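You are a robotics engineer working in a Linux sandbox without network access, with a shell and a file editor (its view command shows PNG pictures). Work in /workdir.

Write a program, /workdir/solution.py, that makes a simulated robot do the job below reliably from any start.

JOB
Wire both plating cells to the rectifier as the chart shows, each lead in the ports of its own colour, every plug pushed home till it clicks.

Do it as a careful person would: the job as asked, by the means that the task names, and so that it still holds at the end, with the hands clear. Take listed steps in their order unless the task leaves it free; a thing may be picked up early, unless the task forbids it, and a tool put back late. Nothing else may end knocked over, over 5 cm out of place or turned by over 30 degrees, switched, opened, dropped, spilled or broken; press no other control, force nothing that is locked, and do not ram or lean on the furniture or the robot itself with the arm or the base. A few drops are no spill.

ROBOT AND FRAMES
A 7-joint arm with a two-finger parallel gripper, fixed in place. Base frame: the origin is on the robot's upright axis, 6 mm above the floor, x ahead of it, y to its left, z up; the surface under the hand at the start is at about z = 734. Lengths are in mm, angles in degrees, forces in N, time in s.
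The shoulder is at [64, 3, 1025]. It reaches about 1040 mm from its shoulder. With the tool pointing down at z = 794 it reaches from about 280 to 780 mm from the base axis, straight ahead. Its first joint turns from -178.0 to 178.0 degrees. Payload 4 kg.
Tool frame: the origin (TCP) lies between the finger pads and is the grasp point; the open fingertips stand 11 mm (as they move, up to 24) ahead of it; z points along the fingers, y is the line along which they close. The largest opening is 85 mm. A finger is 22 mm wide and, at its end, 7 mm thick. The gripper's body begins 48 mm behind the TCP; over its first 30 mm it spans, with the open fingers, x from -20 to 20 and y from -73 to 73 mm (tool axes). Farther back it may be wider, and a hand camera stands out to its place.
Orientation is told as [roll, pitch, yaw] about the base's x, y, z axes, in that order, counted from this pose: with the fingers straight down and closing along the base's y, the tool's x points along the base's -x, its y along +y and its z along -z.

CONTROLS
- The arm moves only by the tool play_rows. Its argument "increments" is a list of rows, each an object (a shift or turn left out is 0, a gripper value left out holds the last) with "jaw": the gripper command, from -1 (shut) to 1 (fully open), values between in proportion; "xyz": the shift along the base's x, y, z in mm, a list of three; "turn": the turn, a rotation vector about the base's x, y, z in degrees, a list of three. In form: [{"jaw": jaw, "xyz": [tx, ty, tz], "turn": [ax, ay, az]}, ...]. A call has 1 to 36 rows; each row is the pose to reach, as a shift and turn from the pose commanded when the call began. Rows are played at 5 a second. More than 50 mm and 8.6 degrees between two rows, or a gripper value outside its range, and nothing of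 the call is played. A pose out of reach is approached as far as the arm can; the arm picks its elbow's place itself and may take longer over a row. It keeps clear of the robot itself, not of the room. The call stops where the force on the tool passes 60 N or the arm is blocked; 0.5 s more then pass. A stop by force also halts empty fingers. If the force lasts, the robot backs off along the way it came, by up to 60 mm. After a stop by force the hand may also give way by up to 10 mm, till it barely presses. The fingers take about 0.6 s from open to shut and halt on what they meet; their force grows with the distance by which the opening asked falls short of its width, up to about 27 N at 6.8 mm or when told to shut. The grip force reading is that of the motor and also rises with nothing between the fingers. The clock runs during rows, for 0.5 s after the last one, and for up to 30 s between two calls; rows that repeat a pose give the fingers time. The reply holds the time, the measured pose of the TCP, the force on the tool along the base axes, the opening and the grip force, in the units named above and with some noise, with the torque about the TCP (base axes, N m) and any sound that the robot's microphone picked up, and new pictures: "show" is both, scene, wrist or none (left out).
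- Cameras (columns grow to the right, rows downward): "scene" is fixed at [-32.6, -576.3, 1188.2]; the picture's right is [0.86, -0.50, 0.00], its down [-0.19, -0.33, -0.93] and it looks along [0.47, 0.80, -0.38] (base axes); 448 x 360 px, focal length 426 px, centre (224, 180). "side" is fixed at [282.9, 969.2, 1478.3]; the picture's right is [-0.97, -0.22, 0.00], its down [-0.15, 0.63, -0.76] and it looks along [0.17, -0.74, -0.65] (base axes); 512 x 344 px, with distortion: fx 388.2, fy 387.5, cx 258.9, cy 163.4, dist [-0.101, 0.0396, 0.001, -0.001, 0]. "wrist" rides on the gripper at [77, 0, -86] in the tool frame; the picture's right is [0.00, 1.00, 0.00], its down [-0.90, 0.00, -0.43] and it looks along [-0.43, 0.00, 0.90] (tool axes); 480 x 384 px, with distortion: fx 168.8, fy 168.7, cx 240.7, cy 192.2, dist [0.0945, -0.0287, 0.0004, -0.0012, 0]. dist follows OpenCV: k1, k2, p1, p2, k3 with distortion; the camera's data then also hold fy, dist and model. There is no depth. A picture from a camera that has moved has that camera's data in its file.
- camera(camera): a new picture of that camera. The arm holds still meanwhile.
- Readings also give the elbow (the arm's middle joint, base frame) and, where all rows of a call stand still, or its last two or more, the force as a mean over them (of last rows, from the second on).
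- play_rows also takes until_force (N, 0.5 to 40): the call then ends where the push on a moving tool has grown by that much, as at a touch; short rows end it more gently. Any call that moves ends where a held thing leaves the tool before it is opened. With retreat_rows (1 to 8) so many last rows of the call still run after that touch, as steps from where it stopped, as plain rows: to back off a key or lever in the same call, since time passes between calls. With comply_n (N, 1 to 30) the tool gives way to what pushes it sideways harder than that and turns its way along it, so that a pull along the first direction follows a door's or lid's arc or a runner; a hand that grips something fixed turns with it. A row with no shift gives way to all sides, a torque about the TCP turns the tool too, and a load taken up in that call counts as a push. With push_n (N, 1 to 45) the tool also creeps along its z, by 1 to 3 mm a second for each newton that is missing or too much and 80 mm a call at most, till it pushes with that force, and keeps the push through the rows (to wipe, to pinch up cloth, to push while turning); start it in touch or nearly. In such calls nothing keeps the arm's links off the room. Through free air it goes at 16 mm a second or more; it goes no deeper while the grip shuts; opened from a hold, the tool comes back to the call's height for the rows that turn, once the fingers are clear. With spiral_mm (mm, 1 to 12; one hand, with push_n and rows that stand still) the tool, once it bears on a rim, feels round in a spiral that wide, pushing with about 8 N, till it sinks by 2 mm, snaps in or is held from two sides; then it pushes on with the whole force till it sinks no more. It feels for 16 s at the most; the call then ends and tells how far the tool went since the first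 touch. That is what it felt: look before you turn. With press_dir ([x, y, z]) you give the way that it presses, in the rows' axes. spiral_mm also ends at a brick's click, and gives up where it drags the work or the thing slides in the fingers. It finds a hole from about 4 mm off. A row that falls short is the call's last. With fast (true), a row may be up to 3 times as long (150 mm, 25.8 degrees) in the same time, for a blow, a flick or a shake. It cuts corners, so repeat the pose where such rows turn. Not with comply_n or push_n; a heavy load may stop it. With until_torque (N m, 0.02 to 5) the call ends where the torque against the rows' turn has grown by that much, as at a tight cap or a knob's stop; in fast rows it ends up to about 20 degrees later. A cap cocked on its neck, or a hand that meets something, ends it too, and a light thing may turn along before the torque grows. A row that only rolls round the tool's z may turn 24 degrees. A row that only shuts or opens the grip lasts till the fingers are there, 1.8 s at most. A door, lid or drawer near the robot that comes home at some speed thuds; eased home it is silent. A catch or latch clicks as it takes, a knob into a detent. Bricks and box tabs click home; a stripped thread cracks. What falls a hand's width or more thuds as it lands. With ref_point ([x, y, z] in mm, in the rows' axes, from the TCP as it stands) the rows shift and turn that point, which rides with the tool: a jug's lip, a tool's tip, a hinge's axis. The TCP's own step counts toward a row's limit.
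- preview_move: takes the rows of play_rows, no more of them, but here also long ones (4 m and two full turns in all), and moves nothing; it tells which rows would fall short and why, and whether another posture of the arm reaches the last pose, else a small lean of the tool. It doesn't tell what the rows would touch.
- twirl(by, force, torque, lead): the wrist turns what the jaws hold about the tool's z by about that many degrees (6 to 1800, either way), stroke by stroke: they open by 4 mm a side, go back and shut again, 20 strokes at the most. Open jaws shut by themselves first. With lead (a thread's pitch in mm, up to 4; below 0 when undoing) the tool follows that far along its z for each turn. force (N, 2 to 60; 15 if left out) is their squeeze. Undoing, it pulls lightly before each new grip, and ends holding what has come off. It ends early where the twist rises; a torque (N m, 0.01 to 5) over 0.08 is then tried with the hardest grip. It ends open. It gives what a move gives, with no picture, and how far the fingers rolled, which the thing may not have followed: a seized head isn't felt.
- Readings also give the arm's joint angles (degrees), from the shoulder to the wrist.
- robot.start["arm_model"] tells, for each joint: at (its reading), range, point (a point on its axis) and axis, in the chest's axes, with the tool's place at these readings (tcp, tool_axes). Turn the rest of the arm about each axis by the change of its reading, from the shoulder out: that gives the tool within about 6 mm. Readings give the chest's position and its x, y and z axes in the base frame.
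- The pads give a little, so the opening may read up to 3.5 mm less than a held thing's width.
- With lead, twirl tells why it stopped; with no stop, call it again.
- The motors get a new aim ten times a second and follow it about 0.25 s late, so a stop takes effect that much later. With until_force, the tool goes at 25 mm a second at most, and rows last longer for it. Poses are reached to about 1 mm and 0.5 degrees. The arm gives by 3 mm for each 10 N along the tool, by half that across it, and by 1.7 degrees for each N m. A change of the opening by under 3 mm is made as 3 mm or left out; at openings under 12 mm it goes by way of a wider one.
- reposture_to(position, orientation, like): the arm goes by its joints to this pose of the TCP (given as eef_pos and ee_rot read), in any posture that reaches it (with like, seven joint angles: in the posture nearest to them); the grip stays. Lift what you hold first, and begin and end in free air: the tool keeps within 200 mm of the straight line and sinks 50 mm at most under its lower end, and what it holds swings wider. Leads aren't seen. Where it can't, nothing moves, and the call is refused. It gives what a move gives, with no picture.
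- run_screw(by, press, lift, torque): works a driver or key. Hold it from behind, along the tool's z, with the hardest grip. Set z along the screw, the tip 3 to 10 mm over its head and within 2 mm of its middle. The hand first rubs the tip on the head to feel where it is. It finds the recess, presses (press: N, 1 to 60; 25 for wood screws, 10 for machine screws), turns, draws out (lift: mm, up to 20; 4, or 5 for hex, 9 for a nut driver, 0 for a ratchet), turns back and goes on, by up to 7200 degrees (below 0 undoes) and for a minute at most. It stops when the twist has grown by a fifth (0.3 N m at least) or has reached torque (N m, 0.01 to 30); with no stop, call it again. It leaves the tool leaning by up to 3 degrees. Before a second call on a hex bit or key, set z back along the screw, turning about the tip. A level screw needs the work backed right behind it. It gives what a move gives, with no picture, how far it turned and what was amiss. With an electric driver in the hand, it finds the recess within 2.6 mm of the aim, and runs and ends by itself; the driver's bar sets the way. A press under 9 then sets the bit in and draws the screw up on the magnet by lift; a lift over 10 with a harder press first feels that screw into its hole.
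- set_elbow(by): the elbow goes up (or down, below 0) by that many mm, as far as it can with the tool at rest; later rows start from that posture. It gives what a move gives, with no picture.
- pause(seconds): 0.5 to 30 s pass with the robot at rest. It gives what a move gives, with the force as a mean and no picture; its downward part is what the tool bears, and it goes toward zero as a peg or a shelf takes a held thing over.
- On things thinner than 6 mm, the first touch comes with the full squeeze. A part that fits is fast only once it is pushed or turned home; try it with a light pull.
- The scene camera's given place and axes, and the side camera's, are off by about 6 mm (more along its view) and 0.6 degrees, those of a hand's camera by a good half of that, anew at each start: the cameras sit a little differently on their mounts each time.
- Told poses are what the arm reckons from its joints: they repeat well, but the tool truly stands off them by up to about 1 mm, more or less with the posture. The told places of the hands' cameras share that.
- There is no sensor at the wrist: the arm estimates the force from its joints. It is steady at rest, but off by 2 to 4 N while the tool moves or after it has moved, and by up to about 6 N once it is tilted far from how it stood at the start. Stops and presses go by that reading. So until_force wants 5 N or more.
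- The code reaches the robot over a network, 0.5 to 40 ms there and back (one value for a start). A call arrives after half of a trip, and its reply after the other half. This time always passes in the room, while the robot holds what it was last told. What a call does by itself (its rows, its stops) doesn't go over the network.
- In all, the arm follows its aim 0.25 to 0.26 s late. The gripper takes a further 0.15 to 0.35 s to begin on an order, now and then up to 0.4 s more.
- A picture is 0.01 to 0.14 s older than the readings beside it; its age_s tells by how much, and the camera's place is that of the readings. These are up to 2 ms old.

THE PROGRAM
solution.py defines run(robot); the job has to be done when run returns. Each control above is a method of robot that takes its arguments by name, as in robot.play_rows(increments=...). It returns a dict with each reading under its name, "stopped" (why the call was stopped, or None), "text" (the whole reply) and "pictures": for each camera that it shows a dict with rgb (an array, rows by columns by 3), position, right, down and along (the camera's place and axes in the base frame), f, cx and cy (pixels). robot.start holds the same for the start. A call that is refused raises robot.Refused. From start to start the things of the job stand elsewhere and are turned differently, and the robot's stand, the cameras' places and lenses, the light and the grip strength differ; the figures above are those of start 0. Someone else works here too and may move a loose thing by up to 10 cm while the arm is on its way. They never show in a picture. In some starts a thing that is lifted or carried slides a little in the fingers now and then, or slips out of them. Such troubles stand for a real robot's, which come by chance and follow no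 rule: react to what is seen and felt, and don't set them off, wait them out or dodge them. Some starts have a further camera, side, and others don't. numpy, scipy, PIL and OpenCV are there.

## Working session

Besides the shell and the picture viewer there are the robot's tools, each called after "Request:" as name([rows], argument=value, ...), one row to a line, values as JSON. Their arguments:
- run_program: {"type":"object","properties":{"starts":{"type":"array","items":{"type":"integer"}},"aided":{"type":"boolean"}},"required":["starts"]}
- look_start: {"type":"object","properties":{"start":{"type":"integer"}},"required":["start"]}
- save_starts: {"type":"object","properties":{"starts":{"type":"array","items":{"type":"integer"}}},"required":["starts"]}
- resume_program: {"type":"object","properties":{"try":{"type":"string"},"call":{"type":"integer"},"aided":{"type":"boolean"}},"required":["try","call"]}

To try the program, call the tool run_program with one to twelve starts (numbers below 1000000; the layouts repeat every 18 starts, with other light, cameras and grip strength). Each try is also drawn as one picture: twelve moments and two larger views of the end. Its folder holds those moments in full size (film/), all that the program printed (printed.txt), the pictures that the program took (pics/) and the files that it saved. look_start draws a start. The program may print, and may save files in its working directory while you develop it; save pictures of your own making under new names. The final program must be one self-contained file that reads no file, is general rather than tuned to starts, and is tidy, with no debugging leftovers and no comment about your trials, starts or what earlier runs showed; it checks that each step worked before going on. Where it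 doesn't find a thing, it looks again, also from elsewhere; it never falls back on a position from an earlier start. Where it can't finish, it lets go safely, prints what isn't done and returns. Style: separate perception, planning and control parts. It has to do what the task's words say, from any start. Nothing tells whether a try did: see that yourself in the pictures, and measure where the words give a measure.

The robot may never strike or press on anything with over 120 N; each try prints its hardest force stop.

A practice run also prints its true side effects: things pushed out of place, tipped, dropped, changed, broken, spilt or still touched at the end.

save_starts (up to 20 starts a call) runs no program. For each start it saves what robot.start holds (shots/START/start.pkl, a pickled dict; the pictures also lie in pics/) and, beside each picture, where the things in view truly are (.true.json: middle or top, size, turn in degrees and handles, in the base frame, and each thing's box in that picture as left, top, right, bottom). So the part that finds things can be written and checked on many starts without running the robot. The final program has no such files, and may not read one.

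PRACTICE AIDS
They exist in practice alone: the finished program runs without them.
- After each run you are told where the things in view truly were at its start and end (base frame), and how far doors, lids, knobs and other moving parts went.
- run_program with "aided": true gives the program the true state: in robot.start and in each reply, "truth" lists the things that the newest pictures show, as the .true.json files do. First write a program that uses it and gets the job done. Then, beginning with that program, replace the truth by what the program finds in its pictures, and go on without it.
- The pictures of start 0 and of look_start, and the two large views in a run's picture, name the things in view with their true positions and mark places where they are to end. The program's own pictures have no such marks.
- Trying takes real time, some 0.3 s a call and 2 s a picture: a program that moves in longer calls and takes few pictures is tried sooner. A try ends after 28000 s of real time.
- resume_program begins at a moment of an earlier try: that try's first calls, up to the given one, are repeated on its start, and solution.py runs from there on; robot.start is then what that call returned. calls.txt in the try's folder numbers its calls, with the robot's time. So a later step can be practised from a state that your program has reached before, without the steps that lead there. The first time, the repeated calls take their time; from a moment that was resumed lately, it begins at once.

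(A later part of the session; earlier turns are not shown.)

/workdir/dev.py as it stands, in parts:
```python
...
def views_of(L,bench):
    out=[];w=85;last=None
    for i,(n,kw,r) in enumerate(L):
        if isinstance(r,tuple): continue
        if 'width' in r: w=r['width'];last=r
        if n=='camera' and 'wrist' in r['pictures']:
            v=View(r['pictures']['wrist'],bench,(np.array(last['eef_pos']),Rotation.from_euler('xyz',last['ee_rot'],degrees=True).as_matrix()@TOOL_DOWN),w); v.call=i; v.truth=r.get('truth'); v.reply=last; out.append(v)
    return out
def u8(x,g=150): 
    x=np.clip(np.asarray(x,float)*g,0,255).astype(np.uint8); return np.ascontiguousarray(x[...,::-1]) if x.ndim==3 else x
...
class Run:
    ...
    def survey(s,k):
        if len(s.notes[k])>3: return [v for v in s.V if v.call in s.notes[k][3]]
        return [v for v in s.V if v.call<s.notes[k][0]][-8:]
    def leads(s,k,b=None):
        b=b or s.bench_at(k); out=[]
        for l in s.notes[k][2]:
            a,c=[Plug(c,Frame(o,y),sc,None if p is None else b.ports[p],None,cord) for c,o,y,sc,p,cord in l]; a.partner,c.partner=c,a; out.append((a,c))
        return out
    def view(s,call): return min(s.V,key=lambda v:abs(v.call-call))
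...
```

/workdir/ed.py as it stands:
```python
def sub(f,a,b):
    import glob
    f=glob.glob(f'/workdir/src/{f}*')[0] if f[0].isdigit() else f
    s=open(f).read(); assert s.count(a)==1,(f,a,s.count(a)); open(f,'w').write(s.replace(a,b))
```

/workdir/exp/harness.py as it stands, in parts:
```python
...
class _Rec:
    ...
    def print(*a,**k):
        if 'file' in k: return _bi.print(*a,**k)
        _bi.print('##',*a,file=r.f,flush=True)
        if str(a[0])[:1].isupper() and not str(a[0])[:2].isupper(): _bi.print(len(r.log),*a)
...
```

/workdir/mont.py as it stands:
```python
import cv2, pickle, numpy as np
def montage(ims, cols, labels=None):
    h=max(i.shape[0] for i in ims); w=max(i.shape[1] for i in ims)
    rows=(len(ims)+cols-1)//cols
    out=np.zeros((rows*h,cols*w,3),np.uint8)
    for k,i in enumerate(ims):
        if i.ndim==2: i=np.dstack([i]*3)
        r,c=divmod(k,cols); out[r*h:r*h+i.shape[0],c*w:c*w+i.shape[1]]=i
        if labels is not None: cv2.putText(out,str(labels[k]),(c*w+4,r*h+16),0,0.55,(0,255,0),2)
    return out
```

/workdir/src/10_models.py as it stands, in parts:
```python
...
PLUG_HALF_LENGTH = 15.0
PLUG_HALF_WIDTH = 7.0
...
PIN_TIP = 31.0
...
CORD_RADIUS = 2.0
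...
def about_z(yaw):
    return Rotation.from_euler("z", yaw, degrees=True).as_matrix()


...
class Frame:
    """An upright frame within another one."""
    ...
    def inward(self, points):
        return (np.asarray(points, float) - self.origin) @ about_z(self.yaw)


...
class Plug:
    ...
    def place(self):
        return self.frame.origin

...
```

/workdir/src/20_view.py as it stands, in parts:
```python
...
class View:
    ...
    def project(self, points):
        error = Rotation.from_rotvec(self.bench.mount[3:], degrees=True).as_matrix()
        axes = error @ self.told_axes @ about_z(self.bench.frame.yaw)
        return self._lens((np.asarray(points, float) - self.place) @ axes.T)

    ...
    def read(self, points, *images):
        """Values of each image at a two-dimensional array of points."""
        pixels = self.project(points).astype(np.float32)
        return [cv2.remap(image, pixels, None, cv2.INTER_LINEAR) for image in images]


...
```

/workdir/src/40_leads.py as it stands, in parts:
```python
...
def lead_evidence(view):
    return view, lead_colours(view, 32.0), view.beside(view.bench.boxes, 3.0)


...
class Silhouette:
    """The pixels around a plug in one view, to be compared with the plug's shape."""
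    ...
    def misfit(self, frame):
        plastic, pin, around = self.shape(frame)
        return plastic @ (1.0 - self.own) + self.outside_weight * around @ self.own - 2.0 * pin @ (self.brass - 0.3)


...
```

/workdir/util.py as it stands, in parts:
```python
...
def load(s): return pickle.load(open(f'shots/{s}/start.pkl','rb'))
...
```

```bash
cd /workdir && awk '/^## STEP 13 /,/^## Trying/' runs/020_start74/trace.txt | sed "s/{'until_force': \([0-9]*\).0}/u\1/; s/stopped in row/STOP/" | grep -v "^## swing" | cut -c1-165 | head -32; cat steps.py | head -30
```

```text
## STEP 13 b(-180,-302,-66)>-303
1038 1547.2  [510.4, -109.8, 821.9] [-0.2, -19.9, -62.0] F [-1.0, 3.6, 0.5] w 23.5 0.0 q [-46, 68, -82, 112, -92, -86, -127]  {'stops so far': 3}
1039 camera
1040 1548.0  [509.7, -109.0, 806.9] [-0.2, -20.0, -61.8] F [0.3, 2.0, -0.3] w 23.5 0.0 q [-46, 69, -80, 113, -90, -85, -128]  {'stops so far': 3}
1041 1550.3 u8 [510.1, -109.3, 762.0] [-0.2, -20.0, -61.9] F [-0.4, 1.3, 1.4] w 23.5 0.0 q [-44, 73, -76, 114, -84, -84, -131]  {'stops so far': 3}
1042 1552.0  [510.1, -109.1, 762.3] [-0.1, -20.0, -61.9] F [1.2, 1.9, -0.1] w 13.9 33.1 q [-44, 73, -76, 114, -84, -84, -131]  {'stops so far': 3}
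1043 1558.0 u12 [560.7, -117.3, 793.2] [-0.2, -19.9, 4.2] F [0.1, 0.8, 0.4] w 13.9 32.9 q [-60, 78, -86, 111, -85, -68, -49]  {'stops so far': 3}
1044 1558.9  [566.7, -116.5, 794.2] [-0.3, -19.9, 4.2] F [-0.6, -1.0, 0.3] w 13.9 32.3 q [-60, 77, -86, 110, -85, -68, -49]  {'stops so far': 3}
1045 1559.6  [566.3, -117.5, 795.2] [-0.3, -19.9, 4.2] F [-0.5, -0.2, -0.3] w 13.9 32.9 q [-60, 77, -86, 110, -86, -68, -49]  {'stops so far': 3}
1046 1562.7 u17 [575.1, -116.8, 794.2] [-0.2, -19.3, 4.1] F [0.5, 0.8, -0.7] w 13.9 32.5 q [-59, 78, -86, 108, -86, -69, -47] STOP 13: the force on the tool changed 
1047 1563.4  [574.2, -116.6, 795.0] [0.0, -20.0, 4.0] F [-0.3, 0.5, -1.3] w 13.9 33.2 q [-59, 78, -86, 108, -86, -68, -48]  {'stops so far': 3}
## probe (0, 0) [ 0.6 -0.3 -0.3] [-0.3  0.5 -1.3]
1048 1564.1  [573.6, -113.3, 795.0] [0.0, -20.0, 4.0] F [1.0, 0.5, -1.1] w 13.9 32.7 q [-59, 78, -86, 109, -86, -68, -48]  {'stops so far': 3}
1049 1565.0  [574.5, -120.1, 795.3] [0.1, -20.0, 4.0] F [-0.4, 1.0, -1.2] w 13.9 33.1 q [-60, 78, -86, 108, -86, -68, -47]  {'stops so far': 3}
1050 1565.7  [574.0, -116.8, 794.8] [0.0, -20.0, 4.0] F [0.5, -0.2, -0.3] w 13.9 32.9 q [-59, 77, -86, 108, -86, -68, -48]  {'stops so far': 3}
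1051 1566.6  [570.1, -116.5, 798.0] [-0.2, -20.5, 4.6] F [1.1, 0.9, -0.1] w 13.9 32.6 q [-60, 77, -86, 110, -86, -68, -48]  {'stops so far': 3}
1052 1567.3  [569.8, -117.6, 797.0] [-0.2, -20.5, 4.6] F [3.1, 1.0, 1.0] w 13.9 33.0 q [-60, 77, -86, 110, -86, -68, -48]  {'stops so far': 3}
1053 1569.9 u17 [575.7, -116.9, 797.2] [-0.2, -20.5, 4.6] F [-0.2, 0.6, -1.0] w 13.9 32.7 q [-59, 77, -86, 108, -86, -68, -47] STOP 10: the force on the tool changed
1054 1570.6  [574.7, -116.6, 797.2] [0.3, -20.7, 3.9] F [0.1, 0.6, -1.2] w 13.9 33.3 q [-60, 78, -86, 109, -86, -68, -48]  {'stops so far': 3}
## probe (0, 2) [-0.8 -0.4  2.4] [ 0.1  0.6 -1.2]
1055 1571.3  [574.4, -113.8, 797.0] [0.3, -20.7, 4.0] F [0.5, -0.3, -1.4] w 13.9 32.8 q [-59, 77, -86, 109, -85, -68, -48]  {'stops so far': 3}
1056 1572.4  [574.6, -120.2, 797.0] [0.4, -20.7, 3.8] F [0.1, 0.7, -0.9] w 13.9 32.9 q [-60, 78, -86, 108, -86, -68, -48]  {'stops so far': 3}
1057 1573.1  [574.7, -116.6, 796.9] [0.3, -20.7, 4.0] F [1.0, 0.2, -2.1] w 13.9 33.5 q [-60, 77, -86, 109, -86, -68, -48]  {'stops so far': 3}
1058 1574.0  [570.6, -116.4, 793.7] [0.0, -20.0, 4.0] F [0.6, 0.8, -0.4] w 13.9 32.8 q [-59, 77, -85, 109, -86, -68, -48]  {'stops so far': 3}
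1059 1574.8  [570.3, -116.9, 793.2] [0.0, -20.0, 4.0] F [0.8, 1.2, -0.7] w 13.9 32.8 q [-60, 77, -85, 109, -86, -68, -48]  {'stops so far': 3}
1060 1577.7 u17 [577.3, -116.9, 792.2] [0.2, -19.9, 3.9] F [0.7, 0.4, -0.7] w 13.9 32.7 q [-59, 78, -85, 108, -86, -68, -48] STOP 12: the force on the tool changed b
1061 1578.4  [576.1, -116.7, 793.0] [0.0, -20.4, 4.5] F [0.4, 0.4, -1.7] w 13.9 32.7 q [-59, 78, -86, 108, -85, -68, -48]  {'stops so far': 3}
## probe (0, -2) [-0.2 -0.1 -2.1] [ 0.4  0.4 -1.7]
1062 1579.1  [575.4, -113.7, 793.0] [0.0, -20.3, 4.6] F [0.7, 0.5, -1.0] w 13.9 33.1 q [-59, 78, -85, 109, -85, -68, -48]  {'stops so far': 3}
1063 1580.2  [576.0, -119.4, 792.9] [0.0, -20.3, 4.5] F [-0.1, 1.4, -2.1] w 13.9 32.9 q [-59, 78, -85, 108, -86, -67, -47]  {'stops so far': 3}
1064 1580.9  [575.8, -116.8, 792.7] [0.0, -20.3, 4.5] F [1.2, 0.4, -2.4] w 13.9 32.9 q [-59, 77, -85, 108, -86, -67, -48]  {'stops so far': 3}
1065 1582.0  [572.0, -116.8, 800.4] [0.0, -20.4, 4.5] F [0.7, -0.1, -1.0] w 13.9 32.9 q [-60, 76, -86, 109, -86, -68, -48]  {'stops so far': 3}
from dev import *
r=Run(sys.argv[1]); ks=[int(a) for a in sys.argv[3:]] or range(len(r.notes)); ims=[]
import re
lab={int(l.split()[2]):' '.join(l.split()[2:])[:60] for l in open(r.dir+'/trace.txt') if l.startswith('## STEP')}
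px=lambda p:np.round(np.stack([(500-np.asarray(p)[...,1])/1.6,(20-np.asarray(p)[...,0])/1.6],-1)).astype(np.int32)
for k in ks:
    im=mosaic(r.survey(k))
    for a,b in r.leads(k):
        for q in px(a.cord)[::2]: cv2.circle(im,q,1,(255,128,0),-1)
        for p in (a,b):
            if not p.port: cv2.arrowedLine(im,px(p.place),px(p.frame.outward([45,0,0])),(0,200,0) if p.score>.45 else (255,0,255),1,tipLength=.3)
    ims.append(im)
cv2.imwrite(f'v/{sys.argv[2]}.png',montage(ims,3,[lab.get(k,k) for k in ks]))
```

```bash
cd /workdir && cat dev.py && python - <<'E'
import pickle,cv2,numpy as np
ims=[]
for d,ks in (('020_start74',(486,869,1039,1679)),('020_start79',(842,977,1151,1497))):
    log=pickle.load(open(f'runs/{d}/log.pkl','rb'))
    for k in ks:
        im=log[k][2]['pictures']['wrist']['rgb'][100:240,160:320,::-1]; im=cv2.resize(im,None,fx=2,fy=2,interpolation=cv2.INTER_CUBIC)
        cv2.putText(im,f'{d[-2:]}:{k}',(4,14),0,.5,(255,255,0)); ims.append(im)
import glob
ex=[]
for d,box in (('020_start74',(200,210,400,320)),('020_start79',(40,150,240,260))):
    f=sorted(glob.glob(f'runs/{d}/film/*.png'))[-1]; im=cv2.imread(f); print(im.shape)
    ex.append(cv2.resize(im[box[1]:box[3],box[0]:box[2]],(640,352),interpolation=cv2.INTER_CUBIC))
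cv2.imwrite('v/a.png',np.vstack([np.hstack(ims[:4]),np.hstack(ims[4:]),np.hstack(ex)]))
E
```

```text
import glob, pickle, json, sys, cv2, numpy as np, time
from mont import montage
np.set_printoptions(precision=2,suppress=True,linewidth=170)
for _f in sorted(glob.glob('/workdir/src/*.py')): exec(compile(open(_f).read(),_f,'exec'),globals())
def log(name): return pickle.load(open(glob.glob(f'/workdir/runs/{name}/log.pkl')[0],'rb'))
def views_of(L,bench):
    out=[];w=85;last=None
    for i,(n,kw,r) in enumerate(L):
        if isinstance(r,tuple): continue
        if 'width' in r: w=r['width'];last=r
        if n=='camera' and 'wrist' in r['pictures']:
            v=View(r['pictures']['wrist'],bench,(np.array(last['eef_pos']),Rotation.from_euler('xyz',last['ee_rot'],degrees=True).as_matrix()@TOOL_DOWN),w); v.call=i; v.truth=r.get('truth'); v.reply=last; out.append(v)
    return out
def u8(x,g=150): 
    x=np.clip(np.asarray(x,float)*g,0,255).astype(np.uint8); return np.ascontiguousarray(x[...,::-1]) if x.ndim==3 else x
def big(x,k): return cv2.resize(x,None,fx=k,fy=k,interpolation=cv2.INTER_CUBIC)
def calib(name,nv=12):
    L=log(name); bench=Bench(Frame(ROUGH_BENCH_Z*UP)); V=views_of(L,bench)
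    f=find_rectifier(V[0]); bench.frame=Frame(bench.frame.outward(f.origin),f.yaw)
    bench.units=[Unit(np.zeros(3),RECTIFIER_PORTS,RECTIFIER_BOXES)]+[Unit(np.array([-80,s*260.,0]),CELL_PORTS,CELL_BOXES) for s in (1,-1)]
    S=[]
    for i,v in enumerate(V[1:1+nv]):
        S+=sight_ports(v,bench.units[i//4],40 if i%4==0 else 10)
        if S: adjust_bench(bench,S)
    S=[s for v in V[1:1+nv] for u in bench.units for s in sight_ports(v,u,0)]
    return L,bench,V,S,adjust_bench(bench,S)

def known(name):
    o,y,m=pickle.load(open('calib.pkl','rb'))[name]; bench=Bench(Frame(o,y),m)
    bench.units=[Unit(np.zeros(3),RECTIFIER_PORTS,RECTIFIER_BOXES)]+[Unit(np.array([-80,s*260.,0]),CELL_PORTS,CELL_BOXES) for s in (1,-1)]
    return bench,views_of(log(name),bench)

def show_map(m,leads,k=1):
    e=m.cords; im=np.clip(255*(1-e[...,0:1]*[1,1,0]-np.maximum(e[...,1:2],.6*m.plugs[...,1:2])*[1,1,1]-e[...,2:3]*[1,.3,.1]),0,255).astype(np.uint8)[::-1,::-1].copy()
    im=big(im,k)
    def px(p):
        c=np.moveaxis(m._cells(np.asarray(p)),0,-1); return np.round(((np.array(e.shape[:2])-.5-c)*k-.5)[...,::-1]).astype(np.int32)
    for a,b in leads:
        cv2.polylines(im,[px(a.cord)],False,(255,128,0),1)
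        for p in (a,b): cv2.arrowedLine(im,px(p.tail),px(p.frame.outward([31,0,0])),(0,200,0) if p.score>.4 else (255,0,255),1,tipLength=.3)
    show_map.px=px
    return im
def truth_plugs(bench,V):
    T={tuple(np.round(np.array(t['centre'])/3)):t for v in V for t in v.truth or [] if 'plug' in t['name']}.values()
    return [Frame(bench.frame.inward(t['centre'])-3*ahead(t['yaw']+90-bench.frame.yaw),t['yaw']+90-bench.frame.yaw) for t in T]
def err(p,T):
    if not T: return ''
    q=min(T,key=lambda f:np.linalg.norm(f.origin-p.place)); d=q.inward(p.place)
    return '(%.1f %.1f %.0f)'%(d[0],d[1],wrap(p.frame.yaw-q.yaw)) if np.linalg.norm(d)<20 else '(?)'

class Run:
    def __init__(s,name):
        s.dir=glob.glob(f'/workdir/runs/{name}')[0]; s.L=log(name); s.notes=pickle.load(open(s.dir+'/notes.pkl','rb'))
        s.bench=s.bench_at(0); s.V=views_of(s.L,s.bench); s.shoulder=s.bench.frame.inward(np.add(s.L[0][2]['chest position'],s.L[0][2]['arm_model']['point'][1]))
    def bench_at(s,k):
        o,y,m,feet,ports=s.notes[k][1]; b=Bench(Frame(o,y),m)
        b.units=[Unit(feet[0],RECTIFIER_PORTS,RECTIFIER_BOXES)]+[Unit(f,CELL_PORTS,CELL_BOXES) for f in feet[1:]]
        b.ports=[Port(*p) for p in ports]; return b
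    def survey(s,k):
        if len(s.notes[k])>3: return [v for v in s.V if v.call in s.notes[k][3]]
        return [v for v in s.V if v.call<s.notes[k][0]][-8:]
    def leads(s,k,b=None):
        b=b or s.bench_at(k); out=[]
        for l in s.notes[k][2]:
            a,c=[Plug(c,Frame(o,y),sc,None if p is None else b.ports[p],None,cord) for c,o,y,sc,p,cord in l]; a.partner,c.partner=c,a; out.append((a,c))
        return out
    def view(s,call): return min(s.V,key=lambda v:abs(v.call-call))
def mosaic(views,xs=np.arange(20,-480,-1.6),ys=np.arange(500,-500,-1.6),z=7.):
    P=grid(xs,ys,[z]); best=np.zeros(P.shape[:2]); out=np.zeros(P.shape)
    for v in views:
        rgb,seen=v.read(P,v.rgb,v.free); w=(seen>.99)/np.linalg.norm(P-v.place,axis=-1); out[w>best]=rgb[w>best]; best=np.maximum(w,best)
    return u8(out,170)Traceback (most recent call last):
  File "<stdin>", line 6, in <module>
KeyError: 'wrist'
```

View /workdir/v/a.png

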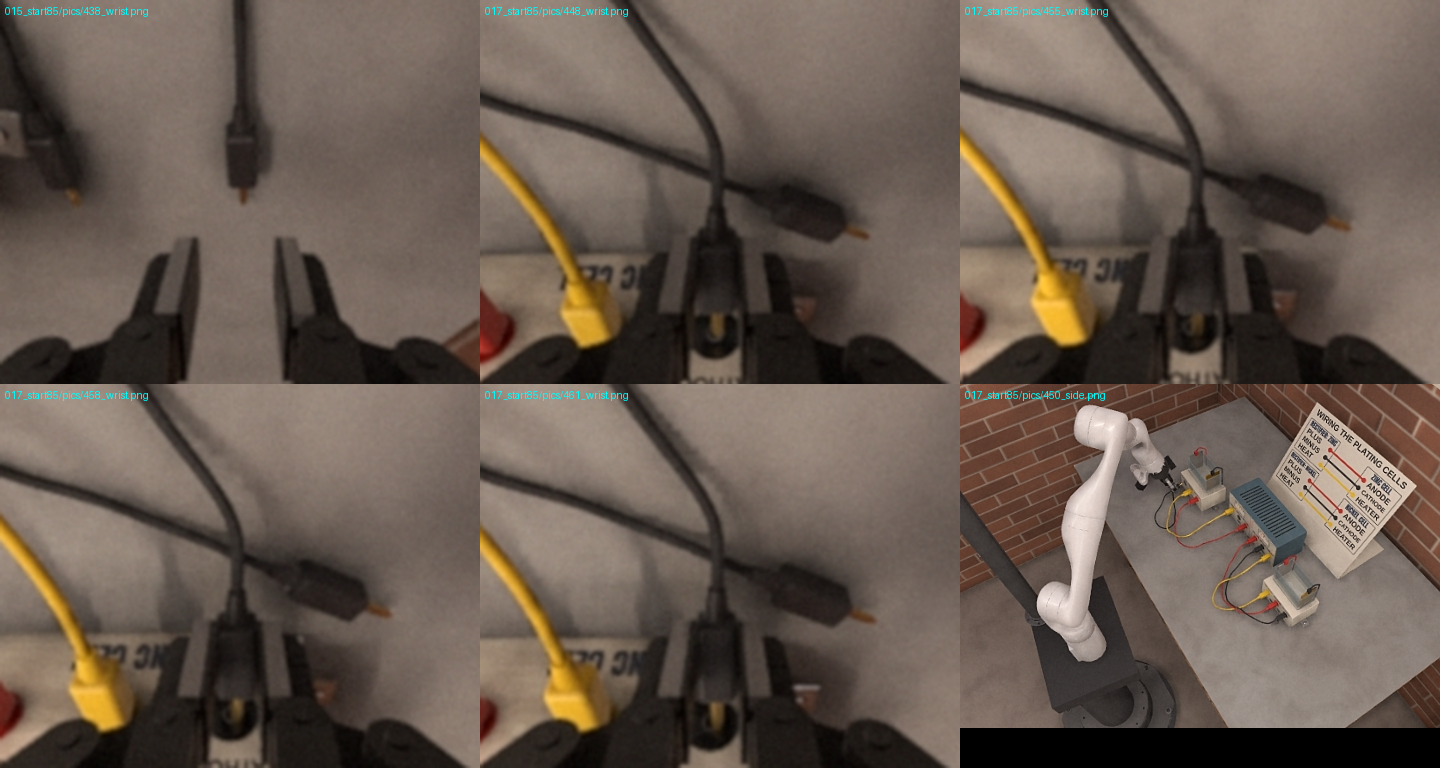

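```bash
cd /workdir && python - <<'E'
from dev import *
ims=[]
for d,ks in (('020_start74',(7,13,24)),('020_start79',(13,18,28))):
    r=Run(d)
    for k in ks:
        lab=[l for l in open(r.dir+'/trace.txt') if l.startswith(f'## STEP {k} ')][0]
        x,y,_=map(float,lab.split('(')[1].split(')')[0].split(','))
        P=np.array([x,y,7.]); vs=[v for v in r.survey(k) if v.read(P[None,None],v.free)[0].min()>.99]
        vs.sort(key=lambda v:np.linalg.norm(v.place-P))
        for v in (vs[0],vs[min(2,len(vs)-1)]):
            c=v.project(P); im=cv2.getRectSubPix(u8(v.rgb,170),(100,100),tuple(map(float,c))); im=cv2.resize(im,(230,230),interpolation=cv2.INTER_CUBIC)
            cv2.putText(im,f'{d[-2:]}:{k} {(v.place-P).round()}',(2,12),0,.38,(255,255,0)); ims.append(im)
ex=[]
for d in ('020_start74','020_start79'):
    im=cv2.imread(sorted(glob.glob(f'runs/{d}/film/*.png'))[-1]); box=(200,210,400,320) if '74' in d else (40,150,240,260)
    ex.append(cv2.resize(im[box[1]:box[3],box[0]:box[2]],(690,380),interpolation=cv2.INTER_CUBIC))
cv2.imwrite('v/b.png',np.vstack([np.hstack(ims[:6]),np.hstack(ims[6:]),np.hstack(ex)]))
E
```

```text
(no output)
```

View /workdir/v/b.png

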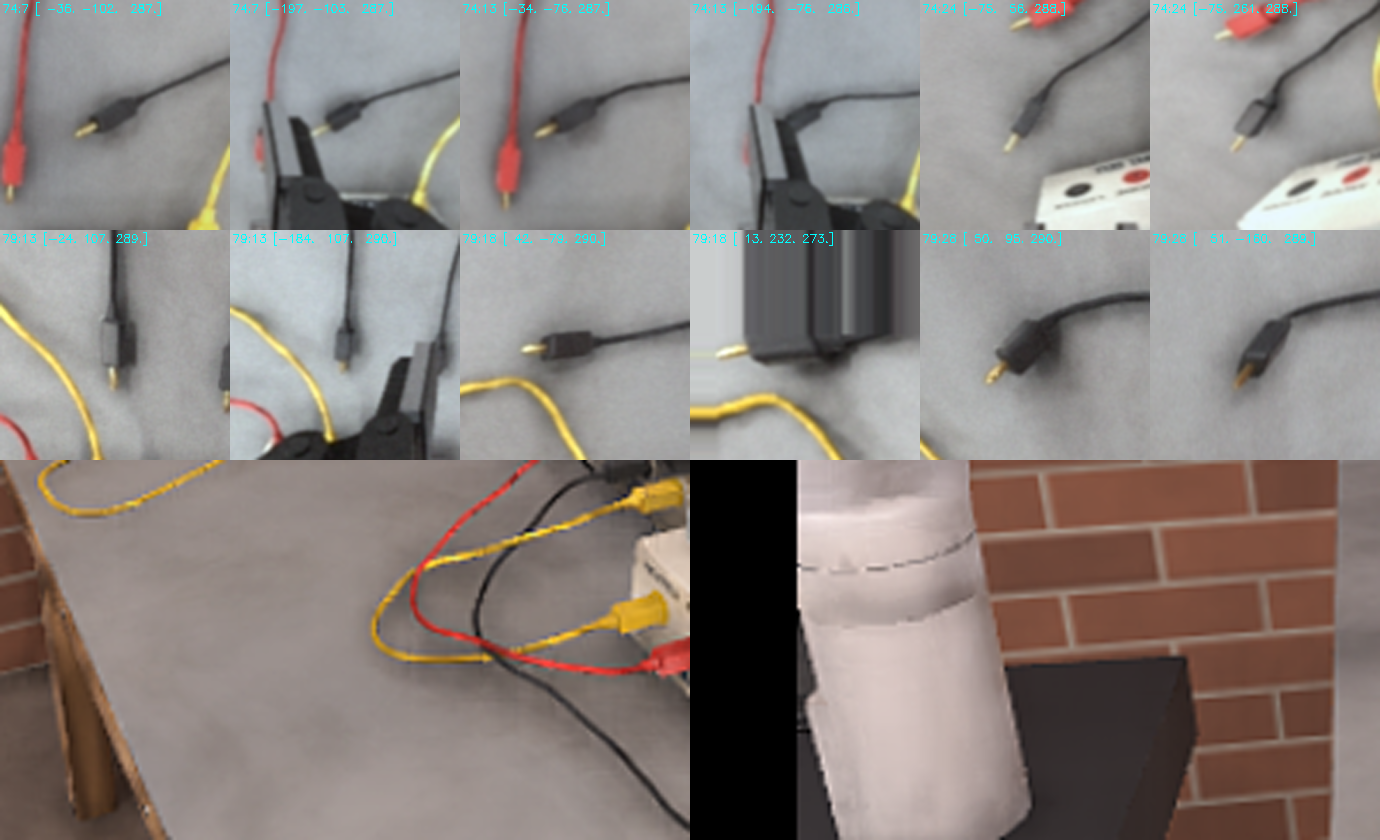

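```bash
cd /workdir && nproc && cat > t20.py <<'E'
from dev import *
import re
from multiprocessing import Pool
class PF:
    def __init__(s,o,yaw,p): s.origin,s.yaw,s.p=o,yaw,p; s.R=Rotation.from_euler('yz',[p,yaw],degrees=True).as_matrix()
    def outward(s,P): return np.asarray(P,float)@s.R.T+s.origin
def rest(p):
    a=np.radians(p); return max(7*np.cos(a)+15*abs(np.sin(a)),2+31*np.sin(a))
def fit5(ev,colour,f,n):
    f=PF(f.origin,f.yaw,0.)
    def moved(x): return PF(f.origin+[x[0],x[1],x[3]],f.yaw+3*x[2],f.p+3*x[4])
    for _ in range(2):
        P=[Silhouette(*e,colour,f) for e in ev]; P=sorted([p for p in P if len(p.own)>100],key=lambda p:np.linalg.norm(p.view.place-f.origin))[:n]
        c=lambda x:sum(p.misfit(moved(x)) for p in P)+.1*x@x
        r=minimize(c,np.zeros(5),method='Nelder-Mead',options={'initial_simplex':2*np.eye(6,5),'xatol':.1,'fatol':.5}); f=moved(r.x)
    return f
def one(d):
    r=Run(d); steps=[]; out=[]
    for l in open(r.dir+'/trace.txt'):
        if l.startswith('## STEP'): steps.append([l[8:].strip(),[],None])
        if l.startswith('## FAULT'): steps[-1][2]=l[9:].strip()
        if l.startswith('## probe'):
            m=re.match(r'## probe \((.*?)\) \[(.*?)\]',l); steps[-1][1].append((m.group(1),float(m.group(2).split()[0])))
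    for st,pr,fault in steps:
        if not pr: continue
        k=int(st.split()[0]); x,y,_=map(float,st.split('(')[1].split(')')[0].split(','))
        plug=min((p for l in r.leads(k) for p in l),key=lambda p:np.hypot(p.place[0]-x,p.place[1]-y))
        ev=[lead_evidence(v) for v in r.survey(k)]; near=[lead_evidence(v) for v in r.V if 0<=v.call-r.notes[k][0]<3]
        a=fit5(ev,plug.colour,plug.frame,4); b=fit5(ev+near,plug.colour,plug.frame,5) if near else a
        tip=lambda f:plug.frame.inward(f.outward([31,0,0]))-[31,0,0]
        out.append((d,st,plug.colour,pr,fault,a.p,a.origin[2],tip(a),b.p,b.origin[2],tip(b)))
    return out
if __name__=='__main__':
    ds=[d[5:] for d in sorted(glob.glob('runs/01[346]_*')+glob.glob('runs/020_start7[49]'))]
    with Pool(4) as p: R=sum(p.map(one,ds,1),[])
    pickle.dump(R,open('t20.pkl','wb'))
E
time OMP_NUM_THREADS=1 timeout 570 python t20.py; cat > t20r.py <<'E'
import pickle,numpy as np
np.set_printoptions(precision=1,suppress=True,linewidth=170)
R=pickle.load(open('t20.pkl','rb'))
for c in ('red','yellow','black'):
    G=np.array([[r[5],r[6],r[7][0],r[7][2],r[8],r[9],r[10][0],r[10][2]] for r in R if r[2]==c and len(r[3])==1 and r[3][0][1]>5 and not r[0].startswith('020')])
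    print(c,len(G),'med',np.median(G,0),'sd',G.std(0),'pitch pct',np.percentile(G[:,4],[0,5,95,100]))
for r in R:
    if (len(r[3])>1 and not r[0].startswith('020')) or (r[0].startswith('020') and r[2]=='black' and int(r[1].split()[0])>6): print(r[0][-2:],r[1][:24],len(r[3]),r[3][0][1],r[3][-1],r[4] or '','| %.0f %.1f'%r[5:7],r[7][::2],'| %.0f %.1f'%r[8:10],r[10][::2])
E
python t20r.py
```

```text
2
red 96 med [ 0.4  6.9  0.  -0.2 -0.4  7.  -0.2  0.3] sd [0.8 0.7 0.3 0.7 0.9 0.6 0.4 0.7] pitch pct [-3.  -2.4  0.7  2.4]
yellow 94 med [ 0.1  7.   0.  -0.1 -0.6  7.1 -0.4  0.4] sd [1.  0.8 0.4 0.8 0.9 0.7 0.5 0.7] pitch pct [-2.9 -1.9  0.3  5.2]
black 93 med [-1.7  4.6  0.4 -1.4 -2.9  4.8  0.1 -0.6] sd [2.6 1.3 0.5 1.7 2.5 1.2 0.5 1.2] pitch pct [-9.3 -6.3  0.8  7.3]
49 7 y(-241,312,88)>260 4 4.4 ('0, 0', -1.4)  | 6 9.8 [-0.1 -0.6] | 5 9.8 [-0.7  0.1]
49 17 y(-310,213,75)>260 4 3.4 ('0, 0', -2.3)  | 10 10.5 [ 0.2 -2.1] | 9 10.1 [ 0.2 -1.7]
49 23 b(-190,-39,67)>-70 6 -0.2 ('0, 4', 4.5)  | 17 9.0 [-0.5 -7. ] | 16 9.4 [-0.4 -6.1]
53 16 b(-211,251,29)>70 2 0.2 ('0, 2', 5.3)  | 10 7.3 [-0.3 -5. ] | 9 7.5 [-0.3 -4.5]
61 13 y(-149,-67,56)>-215 6 -2.6 ('0, 4', 2.2)  | 12 11.0 [ 0.3 -2.6] | 12 10.9 [-0.2 -2.6]
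66 16 b(-240,169,-26)>70D g 2 -2.8 ('0, 2', 2.3)  | -7 7.1 [0.2 3.9] | -7 5.5 [0.1 2.3]
85 14 b(-210,293,-32)>70D 10 -1.0 ('0, -4', 7.3)  | -9 6.3 [0.1 3.9] | -14 7.3 [-0.2  7.6]
74 7 b(-176,-277,-64)>-303 6 -2.5 ('2, 0', 3.4) 2 -2.1 | -18 8.8 [-1.7 11.6] | -22 8.9 [-2.1 13.6]
74 10 b(-174,-282,-65)>-303 5 -1.1 ('0, -4', 5.4)  | -19 7.9 [-0.6 10.8] | -19 7.9 [-0.6 10.8]
74 11 b(-164,-295,-60)>-303 8 -4.8 ('0, 6', 7.0) -4 -4.5 | -19 8.7 [-2.1 11.7] | -24 9.8 [-2.8 15.2]
74 13 b(-180,-302,-66)>-303 6 0.6 ('2, 0', 6.6)  | -19 9.3 [-1.5 12.4] | -24 10.2 [-2.7 16. ]
74 15 b(-177,-304,-65)>-303 4 1.0 ('0, 4', 6.3)  | -17 9.7 [-1.5 11.9] | -17 9.7 [-1.5 11.9]
74 17 b(-175,-259,-48)>-303 10 -4.5 ('2, 3', 3.6) -5 -3.4 | -21 8.8 [-1.4 13. ] | -20 9.5 [-1.4 13.3]
74 18 b(-169,-258,-37)>-303 4 -4.2 ('0, 4', 8.7) 1 -4.6 | -18 9.0 [-1.1 11.4] | -18 9.0 [-1.1 11.4]
74 20 b(-137,-283,-34)>-303 4 1.5 ('0, 4', 2.9)  | -25 10.6 [-3.2 16.5] | -25 10.6 [-3.2 16.5]
74 22 b(-139,-327,-50)>-303 3 0.6 ('0, -2', 4.3) 6 -3.4 | -24 10.7 [-3.6 16.2] | -27 11.7 [-4.3 18.9]
74 24 b(-133,-324,-52)>-303 4 0.9 ('0, 4', 10.2)  | -19 9.1 [-2.3 12.3] | -19 9.1 [-2.3 12.3]
74 29 b(-132,-362,-61)>-303 2 0.7 ('0, 2', 5.6) 15 -5.0 | -17 7.3 [0.1 9.5] | -20 8.7 [-0.4 12.3]
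79 13 b(-189,273,-11)>70 15 -3.1 ('0, -8', 2.1) 15 -2.5 | -5 0.1 [ 1.1 -4.3] | -7 1.2 [ 0.4 -1.9]
79 14 b(-181,285,7)>70L-230 4 0.8 ('0, 4', 4.6)  | -1 0.9 [ 1.7 -5.9] | -1 0.9 [ 1.7 -5.9]
79 16 b(-198,300,-5)>304 1 11.6 ('0, 0', 11.6) 2 3.5 | -4 2.8 [ 0.1 -2.1] | -7 2.7 [-0.2 -0.8]
79 17 b(-252,207,-63)>70 3 -1.2 ('0, -2', 5.2) 11 -0.7 | -19 8.3 [-0.4 11.2] | -21 9.2 [-0.6 13.2]
79 18 b(-250,200,-70)>70 g1 3 -5.2 ('0, -2', 6.8)  | -20 11.2 [ 0.7 14.9] | -20 11.2 [ 0.7 14.9]
79 23 b(-232,279,-50)>70 4 -7.9 ('0, 4', 7.7) -9 1.4 | -30 10.2 [ 1.6 18.6] | -30 10.6 [ 1.7 18.9]
79 24 b(-224,262,-57)>70 g1 2 6.6 ('0, 2', 6.8) 16 -1.8 | -31 12.8 [-6.3 21.8] | -31 12.8 [-6.3 21.8]
79 25 b(-212,268,-25)>70 g1 1 8.4 ('0, 0', 8.4) 11 -5.1 | -31 12.2 [-1.7 21. ] | -31 12.2 [-1.7 21. ]
79 26 b(-191,259,-21)>70D g 2 6.7 ('0, 2', 5.9)  | -31 11.9 [-4.6 21. ] | -31 11.9 [-4.6 21. ]
79 28 b(-263,286,-58)>70 g1 1 11.0 ('0, 0', 11.0)  | -33 10.4 [-2.9 20.3] | -33 10.4 [-2.9 20.3]
real	2m30.351s
user	4m52.395s
sys	0m4.968s
```

```bash
cd /workdir && cp -r src src_v2 && python - <<'E'
from ed import sub
sub('10','''    """An upright frame within another one."""
    origin: np.ndarray
    yaw: float = 0.0

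    def outward(self, points):
        return np.asarray(points, float) @ about_z(self.yaw).T + self.origin

    def inward(self, points):
        return (np.asarray(points, float) - self.origin) @ about_z(self.yaw)
''','''    """A frame within another one, turned by the yaw, with its x axis pointing down by the dip."""
    origin: np.ndarray
    yaw: float = 0.0
    dip: float = 0.0

    @property
    def axes(self):
        return Rotation.from_euler("yz", [self.dip, self.yaw], degrees=True).as_matrix()

    def outward(self, points):
        return np.asarray(points, float) @ self.axes.T + self.origin

    def inward(self, points):
        return (np.asarray(points, float) - self.origin) @ self.axes
''')
sub('10','''@dataclass
class Pose:''','''def resting_height(dip):
    """Height of the middle of a plug that touches the bench with an edge or with its pin."""
    cos, sin = np.cos(np.radians(dip)), np.sin(np.radians(dip))
    return max(PLUG_HALF_WIDTH * cos + PLUG_HALF_LENGTH * abs(sin), CORD_RADIUS + PIN_TIP * sin)


@dataclass
class Pose:''')
sub('10','''    cord: np.ndarray = None        # points along the cord, from this plug on
''','''    cord: np.ndarray = None        # points along the cord, from this plug on
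    tilted: Frame = None           # its exact frame, if a cord keeps it from lying flat
''')
sub('10','''    @property
    def nose(self):''','''    @property
    def dip(self):
        return self.tilted.dip if self.tilted else 0.0

    @property
    def nose(self):''')
E
cat > t21.py <<'E'
from dev import *
import re,os
from multiprocessing import Pool
def fit5(ev,colour,f0,n,hw,pw):
    def at(x): return Frame(np.array([*(f0.origin[:2]+x[:2]),resting_height(3*x[3])+abs(x[4])]),f0.yaw+3*x[2],3*x[3])
    x=np.zeros(5)
    for _ in range(2):
        P=[Silhouette(*e,colour,at(x)) for e in ev]; P=sorted([p for p in P if len(p.own)>100],key=lambda p:np.linalg.norm(p.view.place-f0.origin))[:n]
        if colour=='black':
            for p in P: p.brass=.3+(p.brass-.3)*pw
        c=lambda x:sum(p.misfit(at(x)) for p in P)+.1*x@x+hw*abs(x[4])
        x=minimize(c,x,method='Nelder-Mead',options={'initial_simplex':x+2*np.eye(6,5)-.3,'xatol':.1,'fatol':.5}).x
    return at(x)
def one(d):
    r=Run(d); out=[]
    for row in pickle.load(open('t20.pkl','rb')):
        st,pr=row[1],row[3]
        if row[0]!=d or (row[2]!='black' and len(pr)==1 and abs(row[5])<2 and abs(row[6]-7)<1.3): continue
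        if d.startswith('020') and row[2]!='black': continue
        k=int(st.split()[0]); x,y,_=map(float,st.split('(')[1].split(')')[0].split(','))
        plug=min((p for l in r.leads(k) for p in l),key=lambda p:np.hypot(p.place[0]-x,p.place[1]-y))
        ev=[lead_evidence(v) for v in r.survey(k)]; res=[]
        for n,hw,pw in ((4,0,1),(4,1,2.5),(5,1,4)):
            a=fit5(ev,plug.colour,plug.frame,n,hw,pw); res+=[a.dip,a.origin[2]-resting_height(a.dip),a.outward([31,0,0])[2]-7]
        out.append((*row[:5],res))
    return out
if __name__=='__main__':
    ds=[d[5:] for d in sorted(glob.glob('runs/01[346]_*')+glob.glob('runs/020_start7[49]'))]
    with Pool(2) as p: R=sum(p.map(one,ds,1),[])
    pickle.dump(R,open('t21.pkl','wb'))
    np.set_printoptions(precision=1)
    for c in ('red','yellow','black'):
        G=np.array([r[5] for r in R if r[2]==c and len(r[3])==1 and not r[0].startswith('020')])
        print(c,len(G)); print(np.percentile(G,[0,5,50,95,100],axis=0))
    for r in R:
        if (len(r[3])>1 or abs(r[5][3])>3) and (not r[0].startswith('020') or int(r[1].split()[0]) in (7,10,13,14,18,24)): print(r[0][-2:],r[1][:24],len(r[3]),r[3][-1],r[4] or '',np.array(r[5]))
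E
time OMP_NUM_THREADS=1 timeout 570 python t21.py
```

```text
red 9
[[-0.9  0.  -0.5 -0.5  0.  -0.6 -1.   0.  -0.6]
 [-0.6  0.  -0.3 -0.3  0.  -0.6 -0.6  0.  -0.3]
 [ 1.1  0.8  0.7  1.6  0.2  0.3  0.9  0.5  0.2]
 [ 2.   1.8  1.5  2.7  1.6  1.3  2.1  1.7  1.5]
 [ 2.   1.8  1.6  2.9  1.7  1.5  2.1  1.8  1.6]]
yellow 9
[[-0.4  0.  -0.7 -0.5  0.  -0.9 -0.1  0.  -1.8]
 [-0.2  0.  -0.6 -0.3  0.  -0.7 -0.1  0.  -1.4]
 [ 0.   0.   0.   0.   0.   0.   0.   0.   0. ]
 [ 4.7  2.5  2.2  4.9  2.3  1.9  6.9  1.3  0.9]
 [ 6.8  3.2  2.8  7.   2.8  2.3  6.9  1.5  1.4]]
black 93
[[-1.5  0.  -1.2 -2.5  0.  -1.4 -2.3  0.  -1.6]
 [-0.1  0.  -0.  -0.3  0.  -0.1 -0.6  0.  -0. ]
 [-0.   0.   0.  -0.   0.   0.  -0.   0.   0. ]
 [ 0.1  0.   0.1  0.4  0.   0.3  0.1  0.   0.5]
 [ 4.1  0.6  1.8  4.8  0.7  2.6  5.7  1.   2.8]]
39 7 b(-256,-95,106)>-70 g1 1 ('0, 0', 5.5)  [ 4.1  0.  -1.2  4.8  0.  -1.4  5.7  0.  -1.6]
40 9 y(-126,79,66)>-110D g1 1 ('0, 0', 6.2)  [ 6.8  1.3 -0.7  7.   1.1 -0.9  6.9  1.1 -0.8]
49 7 y(-241,312,88)>260 4 ('0, 0', -1.4)  [ 6.   1.2 -0.5  6.4  0.9 -0.9  5.8  1.  -0.6]
49 17 y(-310,213,75)>260 4 ('0, 0', -2.3)  [10.3  1.  -2.  10.3  0.9 -2.1  9.7  0.9 -1.9]
49 23 b(-190,-39,67)>-70 6 ('0, 4', 4.5)  [12.6  0.  -3.7 13.4  0.  -3.9 13.2  0.  -3.8]
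53 16 b(-211,251,29)>70 2 ('0, 2', 5.3)  [ 6.4  0.  -1.8  6.5  0.  -1.8  6.2  0.  -1.8]
61 13 y(-149,-67,56)>-215 6 ('0, 4', 2.2)  [11.9  1.1 -2.4 12.2  0.9 -2.6 11.6  1.  -2.3]
66 16 b(-240,169,-26)>70D g 2 ('0, 2', 2.3)  [-3.7  0.   2.9 -5.3  0.   4.2 -3.4  0.   2.7]
70 3 b(-116,-146,24)>-70 1 ('0, 0', 6.1)  [ 3.5  0.  -1.   4.8  0.  -1.3  5.1  0.  -1.4]
85 14 b(-210,293,-32)>70D 10 ('0, -4', 7.3)  [-3.5  0.   2.8 -7.4  0.   5.9 -9.4  0.   7.4]
74 7 b(-176,-277,-64)>-303 6 ('2, 0', 3.4) 2 -2.1 [-13.7   0.   10.7 -14.6   0.   11.4 -17.8   0.   13.7]
74 10 b(-174,-282,-65)>-303 5 ('0, -4', 5.4)  [-11.7   0.    9.2 -15.1   0.   11.7 -16.7   0.   12.9]
74 13 b(-180,-302,-66)>-303 6 ('2, 0', 6.6)  [-14.    0.   10.9 -16.2   0.   12.5 -17.6   0.   13.6]
74 18 b(-169,-258,-37)>-303 4 ('0, 4', 8.7) 1 -4.6 [-14.1   0.   11.  -16.7   0.   12.9 -17.3   0.   13.3]
74 24 b(-133,-324,-52)>-303 4 ('0, 4', 10.2)  [-15.1   0.   11.8 -17.2   0.   13.3 -17.    0.   13.1]
79 13 b(-189,273,-11)>70 15 ('0, -8', 2.1) 15 -2.5 [ 0.  0.  0.  0.  0. -0.  0.  0. -0.]
79 14 b(-181,285,7)>70L-230 4 ('0, 4', 4.6)  [ 0.  0. -0.  0.  0.  0. -0.  0.  0.]
79 18 b(-250,200,-70)>70 g1 3 ('0, -2', 6.8)  [-18.7   0.   14.4 -19.8   0.1  15.3 -16.5   1.7  14.5]
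79 24 b(-224,262,-57)>70 g1 2 ('0, 2', 6.8) 16 -1.8 [-28.2   0.   20.9 -29.9   0.   22.  -28.    0.   20.8]
real	1m32.535s
user	2m56.701s
sys	0m3.068s
```

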